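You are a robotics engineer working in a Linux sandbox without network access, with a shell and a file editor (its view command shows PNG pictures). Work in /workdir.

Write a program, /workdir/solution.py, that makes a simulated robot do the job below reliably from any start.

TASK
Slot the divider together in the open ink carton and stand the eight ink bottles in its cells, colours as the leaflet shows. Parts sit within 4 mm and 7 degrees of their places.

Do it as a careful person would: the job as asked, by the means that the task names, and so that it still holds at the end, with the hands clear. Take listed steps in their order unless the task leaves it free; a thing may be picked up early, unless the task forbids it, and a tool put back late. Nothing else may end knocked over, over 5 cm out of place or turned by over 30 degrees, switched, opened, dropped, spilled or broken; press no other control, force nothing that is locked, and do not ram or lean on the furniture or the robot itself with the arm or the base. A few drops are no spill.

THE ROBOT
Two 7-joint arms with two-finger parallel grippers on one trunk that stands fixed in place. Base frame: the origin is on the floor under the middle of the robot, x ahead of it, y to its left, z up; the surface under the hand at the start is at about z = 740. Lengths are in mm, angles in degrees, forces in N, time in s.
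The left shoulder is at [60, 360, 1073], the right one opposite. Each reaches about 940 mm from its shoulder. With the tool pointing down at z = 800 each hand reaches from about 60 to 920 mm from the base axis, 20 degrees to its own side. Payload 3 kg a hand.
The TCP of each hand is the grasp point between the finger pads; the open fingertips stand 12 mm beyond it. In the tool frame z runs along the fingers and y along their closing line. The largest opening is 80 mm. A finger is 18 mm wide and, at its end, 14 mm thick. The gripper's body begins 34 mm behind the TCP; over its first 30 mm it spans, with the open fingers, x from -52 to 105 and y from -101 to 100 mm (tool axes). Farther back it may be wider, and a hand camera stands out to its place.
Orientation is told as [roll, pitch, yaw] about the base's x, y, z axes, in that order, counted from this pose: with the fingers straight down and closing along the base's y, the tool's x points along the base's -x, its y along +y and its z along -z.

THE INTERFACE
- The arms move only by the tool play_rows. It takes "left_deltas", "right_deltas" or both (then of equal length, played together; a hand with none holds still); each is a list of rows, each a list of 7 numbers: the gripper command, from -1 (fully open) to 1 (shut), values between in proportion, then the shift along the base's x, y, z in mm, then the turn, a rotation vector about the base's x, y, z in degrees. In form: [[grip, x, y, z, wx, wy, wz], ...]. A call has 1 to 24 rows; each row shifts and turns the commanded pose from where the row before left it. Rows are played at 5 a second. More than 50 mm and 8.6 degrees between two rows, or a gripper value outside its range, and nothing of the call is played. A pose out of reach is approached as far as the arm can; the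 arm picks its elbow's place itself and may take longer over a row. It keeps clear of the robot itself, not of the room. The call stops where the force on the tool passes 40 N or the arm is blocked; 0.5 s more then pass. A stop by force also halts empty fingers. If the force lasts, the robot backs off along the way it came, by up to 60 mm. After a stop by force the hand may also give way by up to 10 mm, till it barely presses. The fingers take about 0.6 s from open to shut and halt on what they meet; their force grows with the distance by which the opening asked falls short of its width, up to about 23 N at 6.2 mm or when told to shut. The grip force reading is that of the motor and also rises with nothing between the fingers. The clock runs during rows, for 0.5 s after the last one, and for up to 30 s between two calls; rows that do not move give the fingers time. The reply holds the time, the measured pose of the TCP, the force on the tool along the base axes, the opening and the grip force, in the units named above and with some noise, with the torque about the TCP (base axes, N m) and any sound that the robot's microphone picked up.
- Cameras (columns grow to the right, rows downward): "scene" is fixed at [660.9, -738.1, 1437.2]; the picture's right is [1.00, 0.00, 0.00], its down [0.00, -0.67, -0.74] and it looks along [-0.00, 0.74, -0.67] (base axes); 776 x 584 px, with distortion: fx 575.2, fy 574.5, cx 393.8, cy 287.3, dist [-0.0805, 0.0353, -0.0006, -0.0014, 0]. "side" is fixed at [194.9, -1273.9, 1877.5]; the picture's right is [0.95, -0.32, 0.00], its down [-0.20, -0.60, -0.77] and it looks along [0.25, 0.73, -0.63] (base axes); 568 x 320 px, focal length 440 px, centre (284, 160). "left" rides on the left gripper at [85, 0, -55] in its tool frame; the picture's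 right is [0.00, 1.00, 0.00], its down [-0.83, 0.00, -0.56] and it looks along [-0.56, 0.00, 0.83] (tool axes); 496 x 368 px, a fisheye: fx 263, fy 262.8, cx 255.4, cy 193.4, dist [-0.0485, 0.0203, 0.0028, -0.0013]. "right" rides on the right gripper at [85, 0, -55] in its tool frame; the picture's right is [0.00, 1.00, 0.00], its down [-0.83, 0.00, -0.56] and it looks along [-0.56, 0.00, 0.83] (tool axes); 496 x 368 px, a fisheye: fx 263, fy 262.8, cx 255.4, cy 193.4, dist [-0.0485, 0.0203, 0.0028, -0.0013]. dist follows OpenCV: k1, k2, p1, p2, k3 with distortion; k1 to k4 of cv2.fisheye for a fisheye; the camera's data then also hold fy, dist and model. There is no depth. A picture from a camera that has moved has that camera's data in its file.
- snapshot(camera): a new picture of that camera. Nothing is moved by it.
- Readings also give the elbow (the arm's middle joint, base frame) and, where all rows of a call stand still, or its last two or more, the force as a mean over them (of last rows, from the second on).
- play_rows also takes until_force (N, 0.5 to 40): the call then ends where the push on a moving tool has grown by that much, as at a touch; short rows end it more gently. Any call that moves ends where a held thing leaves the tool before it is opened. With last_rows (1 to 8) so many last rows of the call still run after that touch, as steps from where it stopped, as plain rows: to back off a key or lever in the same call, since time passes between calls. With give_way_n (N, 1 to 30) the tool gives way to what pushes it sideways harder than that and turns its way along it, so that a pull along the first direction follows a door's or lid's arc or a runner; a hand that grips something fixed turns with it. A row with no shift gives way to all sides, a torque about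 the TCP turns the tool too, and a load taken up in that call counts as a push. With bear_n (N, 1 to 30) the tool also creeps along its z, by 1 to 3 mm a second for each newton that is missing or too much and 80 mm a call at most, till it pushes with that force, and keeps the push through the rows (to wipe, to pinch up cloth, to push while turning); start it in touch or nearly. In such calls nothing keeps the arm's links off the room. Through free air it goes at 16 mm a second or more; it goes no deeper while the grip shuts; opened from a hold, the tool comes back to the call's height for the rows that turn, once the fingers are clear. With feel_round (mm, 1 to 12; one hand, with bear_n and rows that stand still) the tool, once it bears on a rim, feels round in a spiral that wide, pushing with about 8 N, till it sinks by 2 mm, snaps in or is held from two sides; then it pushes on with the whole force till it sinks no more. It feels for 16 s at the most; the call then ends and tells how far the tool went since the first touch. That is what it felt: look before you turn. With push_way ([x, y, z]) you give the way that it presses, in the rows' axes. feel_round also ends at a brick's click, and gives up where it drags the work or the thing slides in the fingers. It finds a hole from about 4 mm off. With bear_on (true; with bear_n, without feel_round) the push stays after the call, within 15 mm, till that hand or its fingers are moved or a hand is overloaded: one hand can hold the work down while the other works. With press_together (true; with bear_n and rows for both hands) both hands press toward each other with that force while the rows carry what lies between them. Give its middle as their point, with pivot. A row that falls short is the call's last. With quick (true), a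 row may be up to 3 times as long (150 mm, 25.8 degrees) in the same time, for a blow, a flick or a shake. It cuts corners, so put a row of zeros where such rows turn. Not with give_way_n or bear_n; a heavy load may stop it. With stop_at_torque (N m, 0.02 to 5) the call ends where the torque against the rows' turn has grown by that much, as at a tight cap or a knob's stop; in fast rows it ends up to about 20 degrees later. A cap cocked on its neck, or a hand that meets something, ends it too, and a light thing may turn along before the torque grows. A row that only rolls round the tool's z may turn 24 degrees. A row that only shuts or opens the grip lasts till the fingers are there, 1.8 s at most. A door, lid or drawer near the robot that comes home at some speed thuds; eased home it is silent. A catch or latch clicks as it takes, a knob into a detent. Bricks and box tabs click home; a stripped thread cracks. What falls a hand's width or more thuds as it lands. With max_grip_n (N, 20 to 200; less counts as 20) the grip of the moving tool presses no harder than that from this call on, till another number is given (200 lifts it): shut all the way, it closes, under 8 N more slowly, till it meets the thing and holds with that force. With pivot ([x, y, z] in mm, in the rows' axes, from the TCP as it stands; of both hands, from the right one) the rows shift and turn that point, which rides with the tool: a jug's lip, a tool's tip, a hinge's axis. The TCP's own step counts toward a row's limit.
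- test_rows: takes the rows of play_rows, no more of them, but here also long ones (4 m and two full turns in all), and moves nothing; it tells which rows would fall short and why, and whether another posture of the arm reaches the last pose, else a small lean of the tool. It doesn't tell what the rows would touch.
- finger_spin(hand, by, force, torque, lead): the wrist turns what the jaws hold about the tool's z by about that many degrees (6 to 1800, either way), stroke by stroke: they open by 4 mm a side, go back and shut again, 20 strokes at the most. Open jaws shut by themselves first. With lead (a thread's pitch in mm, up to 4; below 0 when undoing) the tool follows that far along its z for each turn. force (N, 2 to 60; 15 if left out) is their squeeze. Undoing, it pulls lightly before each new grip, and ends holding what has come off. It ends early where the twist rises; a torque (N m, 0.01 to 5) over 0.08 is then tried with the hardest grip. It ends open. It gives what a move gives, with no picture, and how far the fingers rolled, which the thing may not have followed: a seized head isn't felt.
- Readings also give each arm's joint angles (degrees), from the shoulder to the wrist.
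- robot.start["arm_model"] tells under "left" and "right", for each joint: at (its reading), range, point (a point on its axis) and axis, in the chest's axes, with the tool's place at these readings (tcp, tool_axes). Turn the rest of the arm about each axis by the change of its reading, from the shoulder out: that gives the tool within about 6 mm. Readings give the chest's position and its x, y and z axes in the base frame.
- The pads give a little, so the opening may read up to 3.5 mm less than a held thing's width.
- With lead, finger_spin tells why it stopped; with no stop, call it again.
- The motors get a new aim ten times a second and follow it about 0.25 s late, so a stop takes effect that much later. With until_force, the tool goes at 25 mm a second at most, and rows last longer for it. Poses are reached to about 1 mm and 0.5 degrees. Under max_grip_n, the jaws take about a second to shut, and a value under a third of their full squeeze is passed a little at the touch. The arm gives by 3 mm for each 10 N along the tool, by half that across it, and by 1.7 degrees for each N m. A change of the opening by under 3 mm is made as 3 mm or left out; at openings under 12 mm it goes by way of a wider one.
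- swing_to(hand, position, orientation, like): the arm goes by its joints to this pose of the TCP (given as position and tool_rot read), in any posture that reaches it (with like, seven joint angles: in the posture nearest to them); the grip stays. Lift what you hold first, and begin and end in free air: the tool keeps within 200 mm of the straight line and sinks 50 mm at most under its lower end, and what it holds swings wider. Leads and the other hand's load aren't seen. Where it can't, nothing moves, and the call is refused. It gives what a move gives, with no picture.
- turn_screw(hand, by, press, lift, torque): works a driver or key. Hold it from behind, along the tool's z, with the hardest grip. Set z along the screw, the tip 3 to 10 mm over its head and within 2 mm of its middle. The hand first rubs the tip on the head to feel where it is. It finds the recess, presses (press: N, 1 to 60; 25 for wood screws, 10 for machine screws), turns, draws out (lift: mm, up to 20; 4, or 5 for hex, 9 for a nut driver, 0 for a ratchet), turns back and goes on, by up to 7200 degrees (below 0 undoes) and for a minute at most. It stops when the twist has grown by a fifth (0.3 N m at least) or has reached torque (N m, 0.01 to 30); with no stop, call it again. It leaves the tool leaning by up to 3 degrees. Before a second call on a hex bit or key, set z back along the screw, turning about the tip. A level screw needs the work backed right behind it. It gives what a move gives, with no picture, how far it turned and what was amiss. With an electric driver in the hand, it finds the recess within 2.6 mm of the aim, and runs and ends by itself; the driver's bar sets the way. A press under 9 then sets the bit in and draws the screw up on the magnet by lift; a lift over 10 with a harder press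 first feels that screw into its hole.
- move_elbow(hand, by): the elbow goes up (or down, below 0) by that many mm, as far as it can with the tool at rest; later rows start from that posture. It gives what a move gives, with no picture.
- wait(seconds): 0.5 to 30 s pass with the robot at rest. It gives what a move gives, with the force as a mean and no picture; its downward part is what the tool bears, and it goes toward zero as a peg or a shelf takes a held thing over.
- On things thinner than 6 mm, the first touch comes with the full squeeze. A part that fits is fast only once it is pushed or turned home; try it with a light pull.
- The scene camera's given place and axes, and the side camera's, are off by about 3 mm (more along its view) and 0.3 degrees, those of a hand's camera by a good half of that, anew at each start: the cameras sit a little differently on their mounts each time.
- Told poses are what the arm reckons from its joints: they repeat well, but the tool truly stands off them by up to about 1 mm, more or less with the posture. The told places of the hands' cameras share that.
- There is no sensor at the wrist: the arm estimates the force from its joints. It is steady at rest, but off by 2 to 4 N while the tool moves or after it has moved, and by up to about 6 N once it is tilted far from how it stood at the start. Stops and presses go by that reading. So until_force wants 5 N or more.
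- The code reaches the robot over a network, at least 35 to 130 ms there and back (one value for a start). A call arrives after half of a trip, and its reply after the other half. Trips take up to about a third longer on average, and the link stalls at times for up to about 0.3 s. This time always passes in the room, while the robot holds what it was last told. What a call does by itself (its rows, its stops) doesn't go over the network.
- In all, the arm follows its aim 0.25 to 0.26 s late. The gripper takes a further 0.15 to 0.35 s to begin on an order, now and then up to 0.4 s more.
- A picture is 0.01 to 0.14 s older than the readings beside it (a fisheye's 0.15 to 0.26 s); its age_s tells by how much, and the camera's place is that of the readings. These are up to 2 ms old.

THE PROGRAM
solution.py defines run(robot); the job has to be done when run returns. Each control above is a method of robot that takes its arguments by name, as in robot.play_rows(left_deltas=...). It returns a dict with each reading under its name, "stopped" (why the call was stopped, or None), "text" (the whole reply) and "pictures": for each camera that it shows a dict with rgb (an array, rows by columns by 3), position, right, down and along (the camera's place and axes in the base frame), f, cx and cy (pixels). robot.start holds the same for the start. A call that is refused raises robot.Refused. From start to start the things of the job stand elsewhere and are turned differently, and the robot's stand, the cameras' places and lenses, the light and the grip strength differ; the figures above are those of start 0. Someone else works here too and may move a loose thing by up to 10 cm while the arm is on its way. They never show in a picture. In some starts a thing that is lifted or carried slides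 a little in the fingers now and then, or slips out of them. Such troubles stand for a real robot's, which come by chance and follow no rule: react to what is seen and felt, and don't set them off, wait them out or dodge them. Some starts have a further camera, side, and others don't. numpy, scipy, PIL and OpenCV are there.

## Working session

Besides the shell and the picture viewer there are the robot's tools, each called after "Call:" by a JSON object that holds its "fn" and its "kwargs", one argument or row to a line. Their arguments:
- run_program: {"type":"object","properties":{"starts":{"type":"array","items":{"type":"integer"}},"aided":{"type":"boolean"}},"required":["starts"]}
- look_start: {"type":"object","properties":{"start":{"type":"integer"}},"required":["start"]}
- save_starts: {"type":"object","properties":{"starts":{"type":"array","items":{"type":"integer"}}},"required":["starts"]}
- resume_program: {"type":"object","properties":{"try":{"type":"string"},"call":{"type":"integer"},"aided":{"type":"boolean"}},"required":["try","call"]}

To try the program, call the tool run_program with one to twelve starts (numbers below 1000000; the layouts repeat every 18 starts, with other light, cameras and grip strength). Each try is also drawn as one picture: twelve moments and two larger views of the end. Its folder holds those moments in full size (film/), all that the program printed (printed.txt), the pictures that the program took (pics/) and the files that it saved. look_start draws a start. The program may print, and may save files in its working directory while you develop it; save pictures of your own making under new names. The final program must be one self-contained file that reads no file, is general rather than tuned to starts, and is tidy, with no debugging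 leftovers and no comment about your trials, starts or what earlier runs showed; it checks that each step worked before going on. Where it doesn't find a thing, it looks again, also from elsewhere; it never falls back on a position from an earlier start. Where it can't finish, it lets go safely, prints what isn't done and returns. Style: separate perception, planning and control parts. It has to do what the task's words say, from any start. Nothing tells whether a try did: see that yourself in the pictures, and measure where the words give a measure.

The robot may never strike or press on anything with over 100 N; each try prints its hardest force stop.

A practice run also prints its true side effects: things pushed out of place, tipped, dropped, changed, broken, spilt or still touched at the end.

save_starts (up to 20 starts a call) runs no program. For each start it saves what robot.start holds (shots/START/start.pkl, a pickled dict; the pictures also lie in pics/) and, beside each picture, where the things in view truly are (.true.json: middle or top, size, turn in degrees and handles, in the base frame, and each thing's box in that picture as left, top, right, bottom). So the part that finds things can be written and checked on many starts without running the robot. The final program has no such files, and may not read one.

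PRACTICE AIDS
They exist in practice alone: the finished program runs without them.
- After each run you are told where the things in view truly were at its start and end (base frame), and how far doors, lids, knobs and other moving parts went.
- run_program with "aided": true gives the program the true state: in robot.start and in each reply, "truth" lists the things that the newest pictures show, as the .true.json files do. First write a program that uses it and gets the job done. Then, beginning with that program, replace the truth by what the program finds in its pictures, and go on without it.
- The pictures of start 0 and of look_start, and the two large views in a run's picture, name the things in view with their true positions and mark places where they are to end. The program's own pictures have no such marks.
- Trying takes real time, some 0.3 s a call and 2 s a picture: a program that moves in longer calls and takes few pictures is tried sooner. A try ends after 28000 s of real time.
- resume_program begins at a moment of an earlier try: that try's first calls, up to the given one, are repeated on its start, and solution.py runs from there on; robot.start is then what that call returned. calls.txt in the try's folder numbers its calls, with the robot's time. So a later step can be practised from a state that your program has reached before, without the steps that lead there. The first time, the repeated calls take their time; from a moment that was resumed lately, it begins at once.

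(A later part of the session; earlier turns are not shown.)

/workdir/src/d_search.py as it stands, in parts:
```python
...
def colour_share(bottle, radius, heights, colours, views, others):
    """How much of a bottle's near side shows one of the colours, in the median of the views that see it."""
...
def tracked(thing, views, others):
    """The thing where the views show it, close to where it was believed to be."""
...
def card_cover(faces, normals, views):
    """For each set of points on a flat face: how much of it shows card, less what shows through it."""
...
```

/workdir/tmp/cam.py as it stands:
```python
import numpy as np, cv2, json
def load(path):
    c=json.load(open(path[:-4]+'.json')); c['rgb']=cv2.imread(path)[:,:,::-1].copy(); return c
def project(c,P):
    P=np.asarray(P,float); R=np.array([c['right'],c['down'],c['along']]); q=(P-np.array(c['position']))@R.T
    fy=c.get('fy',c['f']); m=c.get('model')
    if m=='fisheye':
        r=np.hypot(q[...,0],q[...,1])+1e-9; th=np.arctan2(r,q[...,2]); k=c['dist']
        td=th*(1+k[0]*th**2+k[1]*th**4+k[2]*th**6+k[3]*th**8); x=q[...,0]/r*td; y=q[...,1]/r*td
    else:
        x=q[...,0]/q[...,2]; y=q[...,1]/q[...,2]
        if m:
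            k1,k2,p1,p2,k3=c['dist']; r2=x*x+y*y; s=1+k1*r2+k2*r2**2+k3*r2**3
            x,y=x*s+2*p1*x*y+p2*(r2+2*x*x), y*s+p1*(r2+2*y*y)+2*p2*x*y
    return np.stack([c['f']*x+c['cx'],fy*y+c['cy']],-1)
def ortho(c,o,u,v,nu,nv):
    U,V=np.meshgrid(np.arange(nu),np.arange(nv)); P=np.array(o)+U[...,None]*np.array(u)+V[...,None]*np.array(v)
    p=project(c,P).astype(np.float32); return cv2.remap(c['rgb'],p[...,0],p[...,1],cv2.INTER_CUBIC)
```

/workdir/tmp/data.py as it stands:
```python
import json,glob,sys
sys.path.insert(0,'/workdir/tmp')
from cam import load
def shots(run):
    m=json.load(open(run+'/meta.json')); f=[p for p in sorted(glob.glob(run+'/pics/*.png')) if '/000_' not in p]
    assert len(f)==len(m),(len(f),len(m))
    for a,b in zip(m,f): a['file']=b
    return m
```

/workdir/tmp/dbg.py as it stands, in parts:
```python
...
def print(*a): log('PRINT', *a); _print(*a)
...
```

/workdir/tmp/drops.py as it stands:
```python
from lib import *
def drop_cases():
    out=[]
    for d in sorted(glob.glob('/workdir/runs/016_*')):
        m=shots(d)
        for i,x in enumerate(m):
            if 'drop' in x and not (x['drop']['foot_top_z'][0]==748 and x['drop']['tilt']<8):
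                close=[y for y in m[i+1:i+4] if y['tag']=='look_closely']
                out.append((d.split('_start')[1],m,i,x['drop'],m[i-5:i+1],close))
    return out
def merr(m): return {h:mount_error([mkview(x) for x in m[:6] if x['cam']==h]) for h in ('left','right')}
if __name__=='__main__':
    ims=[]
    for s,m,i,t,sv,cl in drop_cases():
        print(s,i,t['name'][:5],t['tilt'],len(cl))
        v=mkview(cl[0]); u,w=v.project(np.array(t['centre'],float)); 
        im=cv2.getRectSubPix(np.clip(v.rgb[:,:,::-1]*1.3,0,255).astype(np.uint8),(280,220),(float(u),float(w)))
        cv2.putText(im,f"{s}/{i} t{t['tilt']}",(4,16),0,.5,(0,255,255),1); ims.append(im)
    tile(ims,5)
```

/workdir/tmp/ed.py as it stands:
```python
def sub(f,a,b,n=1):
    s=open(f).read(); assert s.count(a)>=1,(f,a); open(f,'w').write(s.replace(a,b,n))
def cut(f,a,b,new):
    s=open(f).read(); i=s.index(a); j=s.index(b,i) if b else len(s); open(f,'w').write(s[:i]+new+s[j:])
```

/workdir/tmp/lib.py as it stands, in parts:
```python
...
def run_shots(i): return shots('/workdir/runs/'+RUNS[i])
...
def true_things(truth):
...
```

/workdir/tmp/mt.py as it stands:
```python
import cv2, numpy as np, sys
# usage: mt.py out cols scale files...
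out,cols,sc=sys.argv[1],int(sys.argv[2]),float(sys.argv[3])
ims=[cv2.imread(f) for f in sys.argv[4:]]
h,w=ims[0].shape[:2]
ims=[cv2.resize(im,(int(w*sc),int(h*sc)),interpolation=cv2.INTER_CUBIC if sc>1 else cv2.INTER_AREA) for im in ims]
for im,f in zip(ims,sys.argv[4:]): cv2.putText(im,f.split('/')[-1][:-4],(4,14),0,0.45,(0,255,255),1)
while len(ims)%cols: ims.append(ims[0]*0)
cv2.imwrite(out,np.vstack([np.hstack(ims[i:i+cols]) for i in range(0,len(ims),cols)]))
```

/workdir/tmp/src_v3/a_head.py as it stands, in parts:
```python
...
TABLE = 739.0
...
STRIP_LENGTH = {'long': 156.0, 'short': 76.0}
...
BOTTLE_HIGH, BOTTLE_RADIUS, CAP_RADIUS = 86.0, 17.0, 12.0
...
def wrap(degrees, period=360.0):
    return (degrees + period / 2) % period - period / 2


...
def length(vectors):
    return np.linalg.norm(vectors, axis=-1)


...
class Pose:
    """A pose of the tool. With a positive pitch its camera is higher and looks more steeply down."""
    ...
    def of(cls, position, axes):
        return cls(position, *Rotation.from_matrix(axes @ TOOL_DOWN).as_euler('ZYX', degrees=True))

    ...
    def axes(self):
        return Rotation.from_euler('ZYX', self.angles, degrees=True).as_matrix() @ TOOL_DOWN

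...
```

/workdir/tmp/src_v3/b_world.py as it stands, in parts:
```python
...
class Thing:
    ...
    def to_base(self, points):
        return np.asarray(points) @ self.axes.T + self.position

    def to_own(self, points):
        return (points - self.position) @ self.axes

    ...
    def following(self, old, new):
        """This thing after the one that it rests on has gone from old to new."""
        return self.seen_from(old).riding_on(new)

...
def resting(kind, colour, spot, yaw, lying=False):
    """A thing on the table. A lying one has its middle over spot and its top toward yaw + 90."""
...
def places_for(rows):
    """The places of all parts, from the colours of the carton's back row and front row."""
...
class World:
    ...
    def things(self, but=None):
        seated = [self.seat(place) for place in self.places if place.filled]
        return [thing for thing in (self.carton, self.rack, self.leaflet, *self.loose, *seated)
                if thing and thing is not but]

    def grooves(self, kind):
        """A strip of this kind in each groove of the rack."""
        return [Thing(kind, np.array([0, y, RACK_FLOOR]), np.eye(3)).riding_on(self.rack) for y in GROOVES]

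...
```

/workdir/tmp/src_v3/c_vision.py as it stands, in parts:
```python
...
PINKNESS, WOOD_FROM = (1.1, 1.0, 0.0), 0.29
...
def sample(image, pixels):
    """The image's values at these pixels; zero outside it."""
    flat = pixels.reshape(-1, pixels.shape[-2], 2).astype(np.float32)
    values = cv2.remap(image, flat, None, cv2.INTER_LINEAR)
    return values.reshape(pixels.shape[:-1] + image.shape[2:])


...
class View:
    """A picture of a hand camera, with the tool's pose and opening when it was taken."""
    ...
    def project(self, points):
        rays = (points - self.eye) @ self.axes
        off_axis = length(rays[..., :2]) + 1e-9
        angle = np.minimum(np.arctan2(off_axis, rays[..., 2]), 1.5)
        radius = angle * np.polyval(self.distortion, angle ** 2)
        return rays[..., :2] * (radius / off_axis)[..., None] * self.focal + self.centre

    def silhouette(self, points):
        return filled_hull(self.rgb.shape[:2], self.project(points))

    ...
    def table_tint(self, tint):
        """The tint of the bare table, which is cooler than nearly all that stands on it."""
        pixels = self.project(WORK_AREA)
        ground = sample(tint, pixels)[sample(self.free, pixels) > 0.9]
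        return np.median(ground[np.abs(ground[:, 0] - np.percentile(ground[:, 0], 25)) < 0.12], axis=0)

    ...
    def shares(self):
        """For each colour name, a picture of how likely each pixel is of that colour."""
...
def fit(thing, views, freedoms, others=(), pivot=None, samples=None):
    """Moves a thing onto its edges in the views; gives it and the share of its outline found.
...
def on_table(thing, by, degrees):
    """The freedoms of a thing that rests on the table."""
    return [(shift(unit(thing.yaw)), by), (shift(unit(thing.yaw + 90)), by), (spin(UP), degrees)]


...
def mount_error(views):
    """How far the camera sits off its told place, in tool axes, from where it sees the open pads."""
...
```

View /workdir/tmp/m0.jpg

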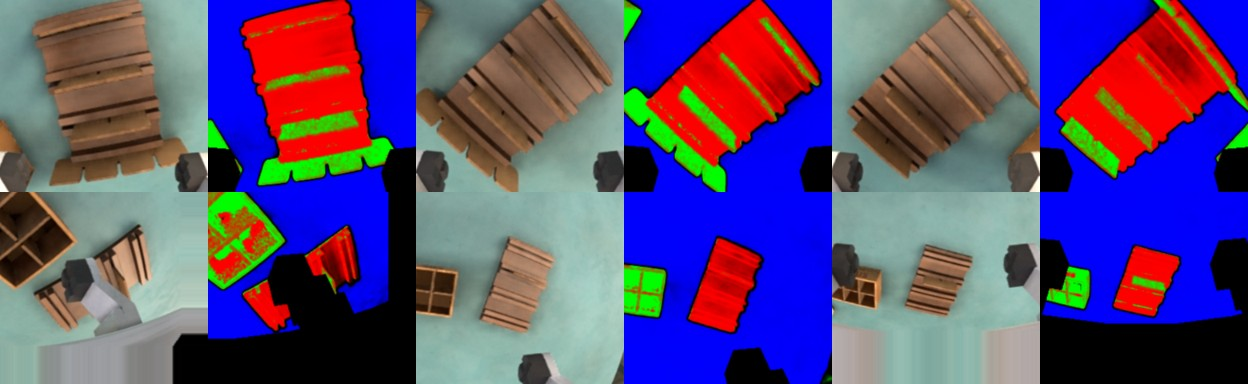

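```bash
cd /workdir; cat > tmp/ev51.py <<'E'
from lib import *
import pickle
def layout(n):
    return true_things(run_shots(n%18)[0]['truth']), n%18
def truth_of(n):
    T={}
    for m in run_shots(n%18)[:6]:
        for t in true_things(m['truth'] or []): T.setdefault((t.kind,t.colour,*(t.position[:2]/20).round()),t)
    return list(T.values())
def first_survey(d):
    fs=[f for f in sorted(glob.glob(d+'/pics/*.png')) if not os.path.basename(f).startswith('000')][:9]
    hand=[f[:-4].split('_')[-1] for f in fs]
    if len(fs)<9 or hand[:6]!=['right']*3+['left']*3: return None
    err={h:mount_error([View(load(f),80.,np.zeros(3)) for f,x in zip(fs[:6],hand) if x==h]) for h in ('left','right')}
    return [View(load(f),80.,err[h]) for f,h in zip(fs,hand)]
def dirs():
    seen=set()
    for d in sorted(glob.glob('/workdir/runs/0*_start*'),reverse=True):
        n=int(d.split('start')[-1])
        if n not in seen and int(os.path.basename(d)[:3])>=17: seen.add(n); yield n,d
def pink(v):
    r,g,b=np.log(cv2.GaussianBlur(v.rgb,(0,0),0.8)+5).transpose(2,0,1); t=np.dstack([r-g,b-g,(r+g+b)/3]); t-=v.table_tint(t); return t@np.float32(PINKNESS)
if __name__=='__main__':
  for n,d in dirs():
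    V=first_survey(d)
    if not V: continue
    T=truth_of(n); rack=[t for t in T if t.kind=='rack'][0]; carton=[t for t in T if t.kind=='carton'][0]; strips=[t for t in T if t.kind in STRIP_LENGTH]
    try: new=tracked(rack,V[6:],[carton]+strips)
    except NotSeen: print(n,'no rack'); continue
    strips=[s.following(rack,new) for s in strips]; out=[]
    for v in V[6:]:
        P=pink(v); m=(v.silhouette(new.points)*v.shares['brown'])>.8; c=(v.silhouette(carton.points)*v.shares['brown'])>.8
        f=[]
        for s in strips:
            e=s.to_own(v.eye); end=STRIP_LENGTH[s.kind]/2
            if abs(e[1])/length(e)<.2: continue
            pts=s.to_base([(x,math.copysign(1.5,e[1]),z) for x in np.arange(6-end,end-5,3) for z in (28,34,40)]); px=v.project(pts); ok=sample(v.free,px)>.9
            if ok.sum()>20: f.append(np.median(sample(P,px)[ok]))
        out.append(f"wood {np.percentile(P[m],60):.2f} strips {min(f or [9]):.2f}..{max(f or [9]):.2f} cart {np.median(P[c]) if c.sum()>200 else np.nan:.2f}")
    print(f'{n:5d}',' | '.join(out))
E
cd tmp; python3 ev51.py 2>&1 | tail -50
```

```text
 1001 wood 0.39 strips 0.16..0.19 cart 0.21 | wood 0.37 strips 0.16..0.16 cart 0.21 | wood 0.39 strips 0.18..0.19 cart 0.19
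 1000 wood 0.39 strips 0.21..0.25 cart 0.20 | wood 0.38 strips 0.22..0.24 cart 0.21 | wood 0.38 strips 0.18..0.20 cart 0.21
    8 wood 0.39 strips 0.17..0.18 cart 0.19 | wood 0.38 strips 0.17..0.18 cart 0.20 | wood 0.39 strips 0.16..0.19 cart 0.21
    4 wood 0.39 strips 0.17..0.20 cart 0.16 | wood 0.38 strips 0.16..0.19 cart 0.18 | wood 0.39 strips 0.23..0.23 cart 0.21
   14 wood 0.38 strips 0.14..0.18 cart 0.21 | wood 0.37 strips 0.14..0.16 cart 0.18 | wood 0.39 strips 0.22..0.23 cart 0.20
    1 wood 0.40 strips 0.20..0.23 cart 0.18 | wood 0.38 strips 0.18..0.20 cart nan | wood 0.38 strips 0.20..0.21 cart 0.17
   48 wood 0.39 strips 0.19..0.23 cart 0.23 | wood 0.38 strips 0.17..0.22 cart 0.21 | wood 0.39 strips 0.21..0.22 cart 0.24
   47 wood 0.37 strips 0.14..0.16 cart 0.18 | wood 0.37 strips 0.14..0.16 cart 0.18 | wood 0.37 strips 0.18..0.19 cart 0.18
   51 wood 0.39 strips 0.20..0.20 cart 0.22 | wood 0.39 strips 0.21..0.29 cart 0.22 | wood 0.41 strips 0.23..0.31 cart 0.22
   43 wood 0.39 strips 0.17..0.18 cart 0.20 | wood 0.38 strips 0.17..0.17 cart nan | wood 0.39 strips 0.21..0.23 cart nan
   40 wood 0.39 strips 0.16..0.19 cart 0.15 | wood 0.38 strips 0.15..0.18 cart 0.18 | wood 0.39 strips 0.20..0.22 cart 0.21
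   37 wood 0.40 strips 0.18..0.22 cart 0.17 | wood 0.38 strips 0.17..0.19 cart nan | wood 0.40 strips 0.20..0.20 cart 0.15
  279 wood 0.39 strips 0.17..0.19 cart 0.22 | wood 0.38 strips 0.17..0.20 cart 0.22 | wood 0.39 strips 0.20..0.21 cart 0.22
  268 wood 0.39 strips 0.19..0.21 cart 0.23 | wood 0.39 strips 0.18..0.19 cart 0.23 | wood 0.39 strips 0.20..0.20 cart 0.23
  263 wood 0.38 strips 0.18..0.19 cart 0.21 | wood 0.36 strips 0.17..0.18 cart 0.20 | wood 0.38 strips 0.18..0.19 cart 0.19
  251 wood 0.39 strips 0.20..0.22 cart 0.23 | wood 0.39 strips 0.20..0.22 cart 0.22 | wood 0.40 strips 0.22..0.25 cart 0.23
  228 wood 0.39 strips 0.16..0.19 cart 0.21 | wood 0.37 strips 0.14..0.16 cart 0.20 | wood 0.38 strips 0.20..0.20 cart 0.22
   68 wood 0.39 strips 0.16..0.17 cart 0.21 | wood 0.38 strips 0.16..0.18 cart 0.19 | wood 0.39 strips 0.26..0.26 cart 0.21
    5 wood 0.39 strips 0.16..0.18 cart 0.19 | wood 0.37 strips 0.16..0.18 cart nan | wood 0.39 strips 0.21..0.22 cart nan
   16 wood 0.41 strips 0.20..0.25 cart 0.22 | wood 0.39 strips 0.20..0.23 cart 0.22 | wood 0.40 strips 0.18..0.19 cart 0.22
   71 wood 0.39 strips 0.19..0.20 cart 0.23 | wood 0.38 strips 0.19..0.21 cart 0.21 | wood 0.40 strips 0.21..0.24 cart 0.22
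   63 wood 0.39 strips 0.18..0.20 cart 0.22 | wood 0.38 strips 0.19..0.21 cart 0.23 | wood 0.39 strips 0.22..0.24 cart 0.23
    2 wood 0.39 strips 0.19..0.19 cart 0.21 | wood 0.38 strips 0.19..0.19 cart 0.21 | wood 0.40 strips 0.23..0.25 cart 0.22
   11 wood 0.40 strips 0.19..0.24 cart 0.22 | wood 0.38 strips 0.18..0.22 cart 0.21 | wood 0.40 strips 0.20..0.21 cart 0.20
    7 wood 0.38 strips 0.17..0.19 cart 0.20 | wood 0.36 strips 0.16..0.20 cart 0.20 | wood 0.37 strips 0.17..0.19 cart 0.23
Traceback (most recent call last):
  File "/workdir/tmp/ev51.py", line 39, in <module>
    out.append(f"wood {np.percentile(P[m],60):.2f} strips {min(f or [9]):.2f}..{max(f or [9]):.2f} cart {np.median(P[c]) if c.sum()>200 else np.nan:.2f}")
                       ~~~~~~~~~~~~~^^^^^^^^^
IndexError: index -1 is out of bounds for axis 0 with size 0
```

```bash
cd /workdir/tmp; python3 ev51.py 2>/dev/null | head -10
```

```text
 1011 wood 0.40 strips 0.16..0.18 cart 0.22 | wood 0.38 strips 0.16..0.17 cart 0.22 | wood 0.38 strips 0.19..0.20 cart 0.22
 1010 wood 0.39 strips 0.22..0.23 cart 0.21 | wood 0.39 strips 0.22..0.24 cart 0.21 | wood 0.41 strips 0.27..0.28 cart 0.21
 1009 wood 0.39 strips 0.19..0.21 cart 0.17 | wood 0.37 strips 0.18..0.19 cart nan | wood 0.39 strips 0.20..0.20 cart nan
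 1008 wood 0.39 strips 0.18..0.20 cart 0.21 | wood 0.38 strips 0.18..0.19 cart 0.21 | wood 0.38 strips 0.20..0.22 cart 0.22
 1007 wood 0.41 strips 0.23..0.26 cart 0.25 | wood 0.39 strips 0.22..0.24 cart 0.23 | wood 0.42 strips 0.25..0.29 cart 0.24
 1006 wood 0.40 strips 0.16..0.20 cart 0.24 | wood 0.39 strips 0.16..0.18 cart 0.24 | wood 0.39 strips 0.22..0.23 cart 0.23
 1005 wood 0.38 strips 0.17..0.19 cart 0.21 | wood 0.38 strips 0.18..0.24 cart 0.18 | wood 0.40 strips 0.22..0.25 cart 0.18
 1004 wood 0.40 strips 0.19..0.20 cart 0.23 | wood 0.38 strips 0.18..0.20 cart 0.19 | wood 0.40 strips 0.27..0.28 cart 0.22
 1003 wood 0.38 strips 0.19..0.19 cart 0.21 | wood 0.37 strips 0.19..0.21 cart 0.22 | wood 0.39 strips 0.22..0.22 cart 0.20
 1002 wood 0.38 strips 0.16..0.18 cart 0.20 | wood 0.37 strips 0.15..0.16 cart 0.20 | wood 0.38 strips 0.18..0.18 cart 0.21
```

```bash
cd /workdir/tmp; cat data.py; cat > ev52.py <<'E'
"""collects close rack view triples with labels -> tmp/racks.pkl"""
from ev51 import *
out=[]
def add(name,V,rack,carton,present,files,errs_):
    out.append(dict(name=name,rack=(rack.position,rack.yaw),carton=(carton.position,carton.yaw),present=present,files=files,errs=errs_))
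for d in sorted(glob.glob('/workdir/runs/0*_start*')):
    r=int(os.path.basename(d)[:3]); n=int(d.split('start')[-1])
    if r<26: continue
    fs=[f for f in sorted(glob.glob(d+'/pics/*.png'),key=lambda f:int(os.path.basename(f).split('_')[0])) if not os.path.basename(f).startswith('000')]
    hand=[f[:-4].split('_')[-1] for f in fs]
    if len(fs)<9 or hand[:6]!=['right']*3+['left']*3: continue
    err={h:mount_error([View(load(f),80.,np.zeros(3)) for f,x in zip(fs[:6],hand) if x==h]) for h in ('left','right')}
    T=truth_of(n); rack=[t for t in T if t.kind=='rack'][0]; carton=[t for t in T if t.kind=='carton'][0]; strips=[t for t in T if t.kind in STRIP_LENGTH]
    M=json.load(open(d+'/meta.json')) if os.path.exists(d+'/meta.json') else None
    if M and len(M)==len(fs) and M[0]['truth']:
        tags=[m['tag'] for m in M]
        for i in range(6,len(M)-2):
            if tags[i-6:i]==['look_round']*6 and tags[i:i+3]==['look_closely']*3:
                TT=[t for m in M[i-6:i+3] for t in true_things(m['truth'])]
                rk=[t for t in TT if t.kind=='rack'][-1]; ct=[t for t in TT if t.kind=='carton'][-1]
                if length((View(load(fs[i]),80.,np.zeros(3)).tool.position-rk.position)[:2])>70: continue
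                st=[t for t in TT if t.kind in STRIP_LENGTH and length((t.position-rk.position)[:2])<130]
                if any(t.tilt_true>8 or t.position[2]<TABLE+5 or t.position[2]>TABLE+11 for t in st if length((t.position-ct.position)[:2])>60): continue
                add(f'{r}_{n}_{i}',None,rk,ct,[(t.kind,t.position) for t in st],fs[i:i+3],[err[h] for h in hand[i:i+3]])
    elif r in (26,37):
        add(f'{r}_{n}_6',None,rack,carton,[(t.kind,t.position) for t in strips],fs[6:9],[err[h] for h in hand[6:9]])
        if n==1007:
            poses=[View(load(f),80.,np.zeros(3)).tool.position for f in fs]
            near=[length((p-rack.position)[:2])<70 and abs(p[2]-TABLE-150)<5 for p in poses]
            for i in range(30,len(fs)-2):
                if all(near[i:i+3]) and not near[i-1]: add(f'{r}_{n}_{i}',None,rack,carton,[('short',np.array([591,221,747.]))],fs[i:i+3],[err[h] for h in hand[i:i+3]])
pickle.dump(out,open('racks.pkl','wb')); print(len(out),[o['name'] for o in out if '1007' in o['name']])
E
python3 ev52.py; cat > ev53.py <<'E'
import lib
from lib import *
import pickle
R=pickle.load(open('racks.pkl','rb'))
def setup(o):
    V=[View(load(f),80.,e) for f,e in zip(o['files'],o['errs'])]
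    w=World(); w.rack=resting('rack','card',*o['rack']); w.carton=resting('carton','card',*o['carton'])
    w.rack=tracked(w.rack,V,[w.carton]); return w,V
def label(w,g,o):
    for k,p in o['present']:
        q=g.to_own(p)
        if abs(q[1])<8 and abs(q[0])<60: return ('true' if k==g.kind else f'{g.kind} on {k}'),q[0]
    return f'{g.kind} absent',0
if __name__=='__main__':
  res={}
  for o in R:
    try: w,V=setup(o)
    except NotSeen: print('no rack',o['name']); continue
    G=w.grooves('long')+w.grooves('short'); L=[label(w,g,o) for g in G]
    for th in (0.29,0.31,0.33,0.35):
        lib.WOOD_FROM=th
        for v in V: v.__dict__.pop('shares',None)
        for g,(l,s) in zip(G,L):
            end=STRIP_LENGTH[g.kind]/2; slides=np.arange(-40.,41.)
            face=g.to_base([(x,0,z) for x in np.arange(1-end,end,2) for z in (27,35,43)])
            cov=card_cover(face+np.outer(slides,g.axes[:,0])[:,None],g.axes[:,1],V)
            res.setdefault((th,l),[]).append((cov.max(),o['name']))
    lib.WOOD_FROM=0.29
  for k in sorted(res):
    x=sorted(res[k]); x=x if k[1]=='true' else x[::-1]
    print(k,len(x),' '.join(f'{c:.2f}({n})' for c,n in x[:4]),f'median {x[len(x)//2][0]:.2f}')
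E
python3 ev53.py
```

```text
import json,glob,sys
sys.path.insert(0,'/workdir/tmp')
from cam import load
def shots(run):
    m=json.load(open(run+'/meta.json')); f=[p for p in sorted(glob.glob(run+'/pics/*.png')) if '/000_' not in p]
    assert len(f)==len(m),(len(f),len(m))
    for a,b in zip(m,f): a['file']=b
    return mTraceback (most recent call last):
  File "/workdir/tmp/ev52.py", line 20, in <module>
    rk=[t for t in TT if t.kind=='rack'][-1]; ct=[t for t in TT if t.kind=='carton'][-1]
       ~~~~~~~~~~~~~~~~~~~~~~~~~~~~~~~~~^^^^
IndexError: list index out of range
Traceback (most recent call last):
  File "/workdir/tmp/ev53.py", line 4, in <module>
    R=pickle.load(open('racks.pkl','rb'))
                  ~~~~^^^^^^^^^^^^^^^^^^
FileNotFoundError: [Errno 2] No such file or directory: 'racks.pkl'
```

```bash
cd /workdir/tmp; python3 - <<'E'
from ed import *
sub('ev52.py',"rk=[t for t in TT if t.kind=='rack'][-1]; ct=[t for t in TT if t.kind=='carton'][-1]","rk=[t for t in T+TT if t.kind=='rack'][-1]; ct=[t for t in T+TT if t.kind=='carton'][-1]")
E
python3 ev52.py && python3 ev53.py
```

```text
61 ['37_1007_6', '37_1007_38', '37_1007_55', '37_1007_72', '37_1007_89', '37_1007_106', '37_1007_123', '37_1007_140']
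(0.29, 'long absent') 53 -0.58(35_47_50) -0.59(34_47_73) -0.59(34_47_50) -0.62(35_47_74) median -0.85
(0.29, 'long on short') 154 0.36(36_8_6) 0.31(35_47_6) 0.31(34_47_6) 0.30(37_1009_6) median -0.05
(0.29, 'short absent') 53 -0.71(34_37_21) -0.72(34_51_71) -0.75(34_51_91) -0.78(35_48_74) median -0.92
(0.29, 'short on long') 37 0.94(28_5_6) 0.94(36_14_6) 0.91(37_1005_6) 0.91(37_1003_6) median 0.86
(0.29, 'true') 191 -0.05(34_51_60) -0.04(34_51_6) -0.01(37_1007_6) 0.09(37_1007_38) median 0.78
(0.31, 'long absent') 53 -0.53(35_47_50) -0.53(34_47_73) -0.53(34_47_50) -0.56(35_47_74) median -0.83
(0.31, 'long on short') 154 0.39(36_8_6) 0.35(35_47_6) 0.35(34_47_6) 0.35(37_1009_6) median 0.01
(0.31, 'short absent') 53 -0.69(34_37_21) -0.72(34_51_71) -0.74(35_47_50) -0.74(34_51_91) median -0.88
(0.31, 'short on long') 37 0.95(36_14_6) 0.95(28_5_6) 0.94(37_1003_6) 0.93(37_1005_6) median 0.90
(0.31, 'true') 191 0.24(34_51_60) 0.28(34_51_6) 0.30(37_1007_6) 0.40(34_51_6) median 0.87
(0.33, 'long absent') 53 -0.44(35_47_50) -0.45(34_47_50) -0.45(34_47_73) -0.48(35_47_74) median -0.80
(0.33, 'long on short') 154 0.42(36_8_6) 0.39(36_8_21) 0.38(35_47_6) 0.38(34_47_6) median 0.06
(0.33, 'short absent') 53 -0.59(35_47_50) -0.64(35_47_74) -0.65(34_40_46) -0.66(34_37_21) median -0.81
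(0.33, 'short on long') 37 0.96(28_5_6) 0.95(36_14_6) 0.95(37_1003_6) 0.95(37_1005_6) median 0.92
(0.33, 'true') 191 0.50(34_51_60) 0.59(34_51_6) 0.61(37_1007_6) 0.61(34_51_6) median 0.92
(0.35, 'long absent') 53 -0.36(34_47_50) -0.36(35_47_50) -0.36(34_47_73) -0.38(35_47_74) median -0.75
(0.35, 'long on short') 154 0.45(36_8_6) 0.44(36_8_21) 0.40(35_47_6) 0.40(34_47_6) median 0.10
(0.35, 'short absent') 53 -0.43(35_47_50) -0.43(35_47_74) -0.44(35_47_50) -0.45(34_47_50) median -0.71
(0.35, 'short on long') 37 0.96(28_5_6) 0.96(37_1003_6) 0.96(37_1004_6) 0.96(36_14_6) median 0.94
(0.35, 'true') 191 0.72(34_51_60) 0.79(34_51_6) 0.83(34_51_6) 0.84(37_1007_6) median 0.96
```

```bash
cd /workdir/tmp; grep -l "fallen_strips" ev*.py | xargs ls -t | head -3; f=$(grep -l "fallen_strips" ev*.py | xargs ls -t | head -1); cat $f
```

```text
ev19.py
from drops import *
import time,pickle
rows=[];res=[];ims=[]
for d in sorted(glob.glob('/workdir/runs/016_*')):
    m=shots(d); e=merr(m)
    for i,x in enumerate(m):
        if 'drop' not in x: continue
        t=x['drop']; c=np.array(t['centre'],float)-UP; kind=t['name'].split()[0]
        cl=[y for y in m[i+1:i+4] if y['tag']=='look_closely']
        V=[mkview(y,e[y['cam']]) for y in m[i-5:i+1]]; C=[mkview(y,e[y['cam']]) for y in cl]
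        w=World(); find_fixtures(w,Search(V))
        near=bool(length((c-w.rack.position)[:2])<130)
        if near:
            try: w.rack=tracked(w.rack,C,[w.carton])
            except NotSeen: print('rack not tracked')
        T=list({tuple(t['centre']):t for y in m[i-5:i+4] for t in y['truth'] if 'divider' in t['name']}.values())
        R=strips_in_rack(w,C if near else V); w.loose=[s for s,_ in R]
        G=[q for q in T if q['foot_top_z'][0]==748 and q['tilt']<8]
        for q in G:
            k=[(s,p) for s,p in R if length(s.middle-q['centre'])<10 and s.kind in q['name']]
            if k: rows.append((((k[0][0].middle-q['centre'])@w.rack.axes)[0],k[0][1]))
            else: print(d[-2:],i,'MISSED',q['name'][:5],near)
        for s,p in R:
            if not any(length(s.middle-q['centre'])<10 and s.kind in q['name'] for q in G): print(d[-2:],i,'FALSE',s.kind,round(p,2),near)
        if t['foot_top_z'][0]==748 and t['tilt']<8: continue
        spots=card_spots(V+C*near,w.things()); dd=length(spots-c[:2]); k=dd.argmin()
        f=sorted(fallen_strips(kind,spots[k],C,V,w.things()),key=lambda p:-p[1])
        print(d[-2:],i,kind,'rank',k,'of',len(spots),f'd {dd[k]:.0f}',*([f[0][0].middle-c,round(f[0][1],2),round(math.degrees(math.acos(f[0][0].axes[2,2]))),t['tilt']] if f else ['NONE']),flush=True)
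        if f: res.append((d[-2:],i,[(x.kind,x.position,x.axes,x.colour) for x in [*w.things(),*[b for b in true_things(m[i]['truth']) if b.kind=='bottle'],f[0][0]]]))
a=np.array(rows); print(len(a),np.percentile(np.abs(a[:,0]),[50,90,97,100]),np.sort(a[:,1])[:10])
pickle.dump(res,open('fallen.pkl','wb'))
```

```bash
cd /workdir; grep -n "snapshot" runs/037_start1003/calls.txt | awk '{print $1,$2}' | cut -d: -f2 | tr '\n' ';' | cut -c1-900; echo; ls runs/037_start1003/pics | grep png | sed 's/.png//' | tail -45 | tr '\n' ' '
```

```text
5 5.6;8 7.5;11 11.1;16 17.5;19 19.5;22 23.0;25 30.1;28 32.8;32 39.1;35 42.6;47 58.6;49 60.4;58 75.7;61 79.3;64 84.0;73 95.9;75 97.6;89 120.3;92 123.9;95 128.6;105 141.3;107 143.1;119 163.5;122 167.1;125 171.8;133 182.1;135 183.9;149 205.7;152 209.3;158 220.7;167 232.4;169 234.2;178 246.5;181 249.0;191 261.5;193 263.3;199 273.3;202 275.6;214 290.1;216 291.9;221 300.3;224 303.1;234 315.8;236 317.6;241 325.4;245 331.0;248 332.9;251 336.5;256 342.7;259 344.6;262 348.2;265 356.7;268 360.1;274 371.2;285 387.0;287 388.7;294 398.8;297 402.9;308 417.7;310 419.4;318 430.8;321 433.8;328 443.8;330 445.6;336 455.1;339 457.7;347 468.7;349 470.5;358 481.9;361 485.8;364 489.5;

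160_left 176_left 180_left 187_right 197_right 199_right 209_right 212_right 223_right 225_right 232_right 235_right 248_right 250_right 255_right 258_right 269_right 271_right 277_right 281_right 284_right 287_right 293_left 296_left 299_left 302_left 306_left 312_right 324_right 326_right 333_right 337_right 348_right 350_right 359_right 362_right 369_right 371_right 378_right 381_right 389_right 391_right 401_right 404_right 407_right 
```

```bash
cd /workdir/tmp; sed 's/^rows=\[\]/import lib; lib.WOOD_FROM=float(sys.argv[1])\nrows=[]/; s/^pickle.dump.*//' ev19.py > ev54.py; (python3 ev54.py 0.29 > o29.txt 2>&1 &) ; python3 ev54.py 0.335 > o33.txt 2>&1; sleep 8; paste -d'|' <(cut -c1-70 o29.txt) <(cut -c1-70 o33.txt) | column -t -s'|' | head -50
```

```text
bash: column: command not found
```

```bash
cd /workdir; P=runs/037_start1003/pics; python3 tmp/mt.py tmp/m1.jpg 3 0.8 $P/271_right.png $P/277_right.png $P/312_right.png
```

```text
(no output)
```

View /workdir/tmp/m1.jpg

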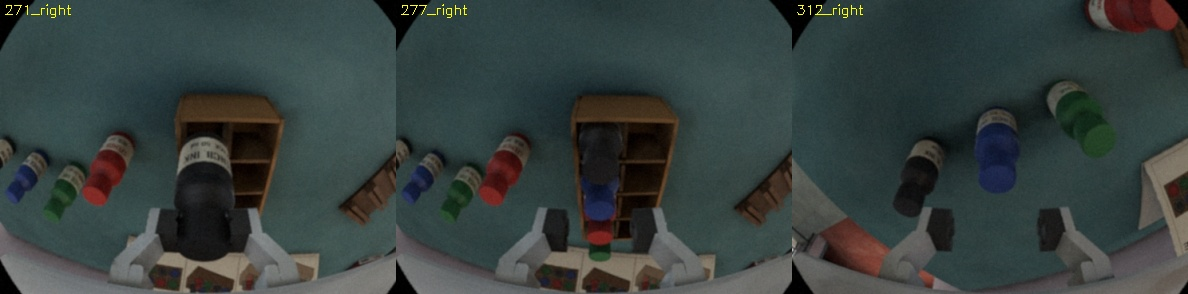

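```bash
cd /workdir/tmp; paste -d'|' <(cut -c1-70 o29.txt) <(cut -c1-70 o33.txt) | head -40; cat > ev55.py <<'E'
from ev51 import *
import lib
# margins of the bottles' seated check in the last two close views of unaided runs, and in 1003's single view
for d in sorted(glob.glob('/workdir/runs/037_*')):
    n=int(d.split('start')[-1])
    if n==1007: continue
    fs=[f for f in sorted(glob.glob(d+'/pics/*.png')) if not os.path.basename(f).startswith('000')]
    hand=[f[:-4].split('_')[-1] for f in fs]
    err={h:mount_error([View(load(f),80.,np.zeros(3)) for f,x in zip(fs[:6],hand) if x==h]) for h in ('left','right')}
    V=[View(load(f),80.,err[h]) for f,h in zip(fs[-2:],hand[-2:])]
    w=World(); c=[t for t in truth_of(n) if t.kind=='carton'][0]; w.carton=resting('carton','card',c.position,-90+wrap(c.yaw+90,180))
    w.places=places_for((('green','red','blue','black'),('blue','black','green','red')))
    for p in w.places: p.filled=True
    for v in V*2: w.carton=tracked(w.carton,[v],w.things(but=w.carton))
    def sup(p,V):
        seat=w.seat(p); others=[t for t in w.things() if length(t.middle-seat.middle)>1 or t.kind!=seat.kind]
        s,u=fit(seat,V,on_table(seat,3,0),others,seat.middle); ink=('black','paper') if s.colour=='black' else (s.colour,)
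        return f'{s.colour[:3]} {u:.2f}/{colour_share(s,CAP_RADIUS,(58,72,78,84),ink,V,others):.2f}'
    print(n,' '.join(sup(p,V) for p in w.places[4:]))
    if n==1003:
        for p in w.places[8:]: p.filled=False
        v=View(load(d+'/pics/277_right.png'),33.,err['right']); w.carton=tracked(w.carton,[v],w.things(but=w.carton)); print('  single',sup(w.places[7],[v]))
E
python3 ev55.py
```

```text
19 22 short rank 1 of 2 d 696 NONE|19 22 short rank 0 of 2 d 714 NONE
19 32 short rank 0 of 4 d 7 [-0.29  0.72  1.85] 0.83 90 90|19 32 short rank 0 of 3 d 7 [-0.29  0.72  1.85] 0.83 90 90
20 32 MISSED short True|20 42 long rank 0 of 2 d 37 [-0.92 -0.91  1.08] 0.66 17 18
20 42 long rank 0 of 2 d 32 [-0.92 -0.91  1.08] 0.66 17 18|25 32 long rank 0 of 4 d 21 [-0.02  0.01 -0.07] 0.76 91 90
25 32 long rank 0 of 4 d 21 [-0.02  0.01 -0.07] 0.76 91 90|26 12 short rank 0 of 4 d 3 [-0.3  -0.76 -0.08] 0.73 38 37
26 12 short rank 0 of 4 d 3 [-0.3  -0.76 -0.08] 0.73 38 37|26 22 short rank 0 of 4 d 2 [-0.95 -0.04  0.16] 0.8 90 90
26 22 short rank 0 of 5 d 2 [-0.95 -0.04  0.16] 0.8 90 90|26 32 long rank 0 of 5 d 17 [-1.24 -0.66  0.95] 0.82 95 95
26 32 long rank 0 of 5 d 17 [-1.24 -0.66  0.95] 0.82 95 95|28 12 long rank 0 of 5 d 14 [-0.    1.57  0.45] 0.76 51 51
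28 12 long rank 0 of 3 d 10 [-0.    1.57  0.45] 0.76 51 51|28 32 short rank 0 of 3 d 184 [ 50.94 185.48  19.25] 0.55 109 90
28 32 short rank 0 of 3 d 177 [ 51.02 181.84  21.54] 0.55 113 90|28 42 short rank 1 of 4 d 4 [0.95 1.   0.85] 0.68 119 119
28 42 short rank 1 of 4 d 4 [0.95 1.   0.86] 0.68 119 119|29 12 short rank 2 of 3 d 12 [ 1.73 -1.62  1.81] 0.77 7 7
29 12 short rank 2 of 3 d 12 [ 1.73 -1.62  1.81] 0.77 7 7|29 22 short rank 0 of 3 d 9 [ 1.45 -1.18  3.36] 0.75 102 100
29 22 short rank 0 of 4 d 7 [ 1.45 -1.18  3.37] 0.75 102 100|29 32 MISSED short True
29 32 MISSED short True|29 32 long rank 1 of 4 d 51 [ 2.08 -1.67  1.96] 0.73 60 60
29 32 long rank 1 of 4 d 49 [ 2.08 -1.67  1.96] 0.73 60 60|32 32 short rank 3 of 4 d 19 [ 0.33 -2.18  0.89] 0.71 90 90
32 32 short rank 2 of 3 d 19 [ 0.33 -2.18  0.89] 0.71 90 90|33 22 short rank 0 of 3 d 5 [0.03 0.4  2.56] 0.64 89 90
33 12 MISSED short True|33 32 short rank 0 of 5 d 4 [-2.02  0.97  0.89] 0.8 90 90
33 22 short rank 0 of 3 d 5 [0.03 0.4  2.56] 0.64 89 90|33 42 long rank 2 of 6 d 20 [-1.35 -0.3   1.31] 0.63 1 1
33 32 short rank 0 of 5 d 4 [-2.02  0.97  0.89] 0.8 90 90|34 14 short rank 0 of 1 d 12 [-0.76 -0.54  1.35] 0.78 51 52
33 42 MISSED short True|34 44 short rank 0 of 1 d 15 [-0.36 -0.14  0.6 ] 0.61 64 62
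33 42 long rank 3 of 5 d 48 NONE|150 [0.71 2.05 2.76 8.26] [0.39 0.4  0.4  0.42 0.43 0.43 0.43 0.43 0.4
34 14 short rank 0 of 1 d 12 [-0.9  -0.58  0.98] 0.76 51 52|
34 44 MISSED short True|
34 44 short rank 0 of 1 d 15 [-0.35 -0.14  0.61] 0.61 64 62|
146 [0.72 2.05 2.76 8.26] [0.39 0.4  0.4  0.42 0.43 0.43 0.43 0.43 0.4|
1000 gre 0.60/1.00 red 0.71/1.00 blu 0.73/1.00 bla 0.71/0.97 blu 0.66/1.00 bla 0.58/0.99 gre 0.67/1.00 red 0.66/0.93
1001 gre 0.72/1.00 red 0.72/1.00 blu 0.76/1.00 bla 0.77/0.97 blu 0.70/1.00 bla 0.56/0.83 gre 0.75/1.00 red 0.77/0.90
1002 gre 0.68/1.00 red 0.67/1.00 blu 0.70/1.00 bla 0.61/0.99 blu 0.64/1.00 bla 0.62/0.97 gre 0.69/1.00 red 0.70/1.00
1003 gre 0.62/1.00 red 0.61/1.00 blu 0.59/1.00 bla 0.55/0.74 blu 0.67/1.00 bla 0.64/1.00 gre 0.56/1.00 red 0.62/1.00
  single bla 0.46/1.00
1004 gre 0.57/0.99 red 0.62/1.00 blu 0.69/1.00 bla 0.71/0.99 blu 0.63/1.00 bla 0.55/0.99 gre 0.69/1.00 red 0.77/1.00
1005 gre 0.63/0.91 red 0.73/1.00 blu 0.72/1.00 bla 0.67/0.67 blu 0.66/1.00 bla 0.54/0.99 gre 0.65/1.00 red 0.62/1.00
1006 gre 0.61/1.00 red 0.70/1.00 blu 0.62/1.00 bla 0.67/0.80 blu 0.62/1.00 bla 0.60/1.00 gre 0.56/1.00 red 0.59/0.98
1008 gre 0.70/1.00 red 0.77/1.00 blu 0.69/1.00 bla 0.63/0.85 blu 0.72/1.00 bla 0.66/0.96 gre 0.67/1.00 red 0.70/1.00
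1009 gre 0.58/0.97 red 0.56/1.00 blu 0.56/1.00 bla 0.54/0.96 blu 0.58/1.00 bla 0.56/0.99 gre 0.49/1.00 red 0.61/1.00
1010 gre 0.58/1.00 red 0.62/1.00 blu 0.76/1.00 bla 0.62/1.00 blu 0.66/1.00 bla 0.66/0.89 gre 0.68/1.00 red 0.76/1.00
1011 gre 0.62/1.00 red 0.67/1.00 blu 0.70/1.00 bla 0.59/0.98 blu 0.63/1.00 bla 0.63/0.99 gre 0.61/1.00 red 0.72/1.00
```

```bash
cd /workdir; head -3 runs/037_start1010/calls.txt; cat > tmp/ev56.py <<'E'
from lib import *
d='/workdir/runs/'+sys.argv[1]
fs=sorted(glob.glob(d+'/pics/*.png'),key=lambda f:int(os.path.basename(f).split('_')[0]))
out=[]
for f in fs:
    n=int(os.path.basename(f).split('_')[0])
    if n==0 or n<int(sys.argv[2]) or n>int(sys.argv[3]): continue
    v=View(load(f),80.,np.zeros(3)); p=Pose.of(v.tool.position,v.tool.axes)
    out.append('S' if p.position[2]>1070 else f'\n{os.path.basename(f)[:-4]} {p.position.round().astype(int).tolist()} y{p.yaw:.0f} p{p.pitch:.0f} r{p.roll:.0f} ')
print(''.join(out))
E
cd tmp; python3 ev56.py 037_start1010 290 640
```

```text
1 0.1 s test_rows
2 2.8 s play_rows
3 2.9 s test_rows
SSS
305_right [717, -247, 868] y15 p-10 r0 SSSSSS
346_right [623, -271, 808] y15 p0 r-0 SSSSSS
379_right [565, -179, 809] y40 p-0 r-1 
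390_right [448, 16, 864] y90 p-0 r0 SSSSSS
419_left [450, -65, 796] y-90 p42 r-0 
434_left [510, -57, 923] y15 p-48 r-0 SSSSSS
466_left [509, -58, 868] y-45 p0 r-0 
479_left [627, 232, 921] y-13 p-0 r0 
481_left [628, 232, 879] y-13 p1 r-0 
490_left [628, 233, 882] y-13 p1 r-0 
494_left [709, 187, 867] y-15 p0 r-0 
504_left [599, 204, 921] y32 p0 r-0 
506_left [599, 204, 880] y32 p0 r0 
513_left [600, 204, 881] y31 p0 r-0 
516_left [595, 39, 868] y-30 p0 r-0 
531_left [573, 175, 921] y32 p-0 r0 
533_left [571, 175, 880] y32 p-0 r-0 
539_left [570, 173, 882] y32 p-1 r0 
544_right [682, -180, 868] y15 p0 r-0 
551_right [546, 146, 921] y46 p-0 r-0 
553_right [544, 145, 879] y46 p-0 r-0 
559_right [544, 146, 882] y46 p0 r0 
564_left [713, 20, 869] y-30 p-0 r-0 
574_left [598, 260, 921] y-44 p-0 r-0 
576_left [598, 261, 879] y-43 p-0 r-0 
581_left [598, 261, 881] y-43 p-0 r-0 
586_right [814, -257, 868] y15 p-0 r-0 
593_right [569, 231, 921] y2 p-0 r-0 
595_right [568, 231, 880] y1 p-0 r-0 
602_right [569, 230, 881] y2 p1 r-0 
605_right [572, -292, 869] y15 p-0 r0 SSSSSS
```

View /workdir/runs/037_start1010/film.png

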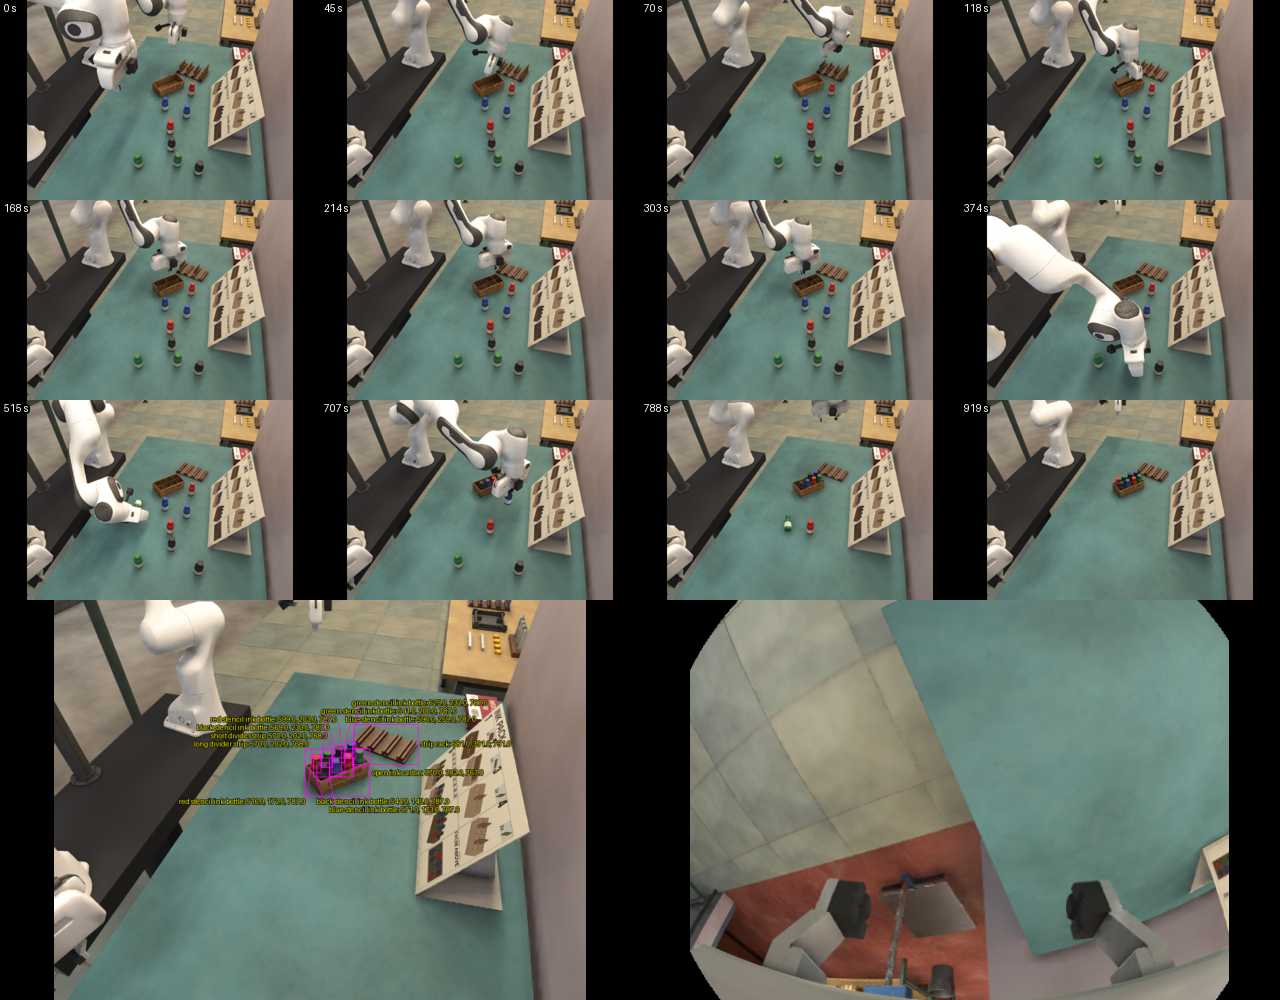

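```bash
cd /workdir/tmp; python3 ev56.py 037_start1010 255 300; python3 ev56.py 037_start1010 600 900; cd ..; P=runs/037_start1010/pics; python3 tmp/mt.py tmp/m1.jpg 4 0.62 $P/305_right.png $P/346_right.png $P/379_right.png $P/390_right.png
```

```text
263_left [570, 201, 889] y-88 p15 r0 
267_left [571, 204, 889] y2 p15 r0 
272_right [715, -247, 867] y15 p-10 r0 SSSSSS

602_right [569, 230, 881] y2 p1 r-0 
605_right [572, -292, 869] y15 p-0 r0 SSSSSS
643_right [518, -14, 795] y109 p42 r0 
650_right [481, 6, 923] y105 p-48 r-0 SSSSSS
679_left [483, 6, 868] y-45 p-0 r0 
687_left [543, 202, 922] y2 p-0 r-0 
689_left [543, 202, 881] y2 p-1 r-0 
698_left [543, 202, 881] y2 p-0 r-0 
703_right [655, -93, 868] y30 p0 r-0 
710_right [516, 174, 921] y92 p-0 r0 
712_right [515, 173, 878] y91 p-0 r-0 
718_right [515, 174, 881] y91 p0 r-0 
721_right [570, 248, 890] y92 p-0 r-0 
724_right [571, 204, 889] y-178 p15 r-0 
```

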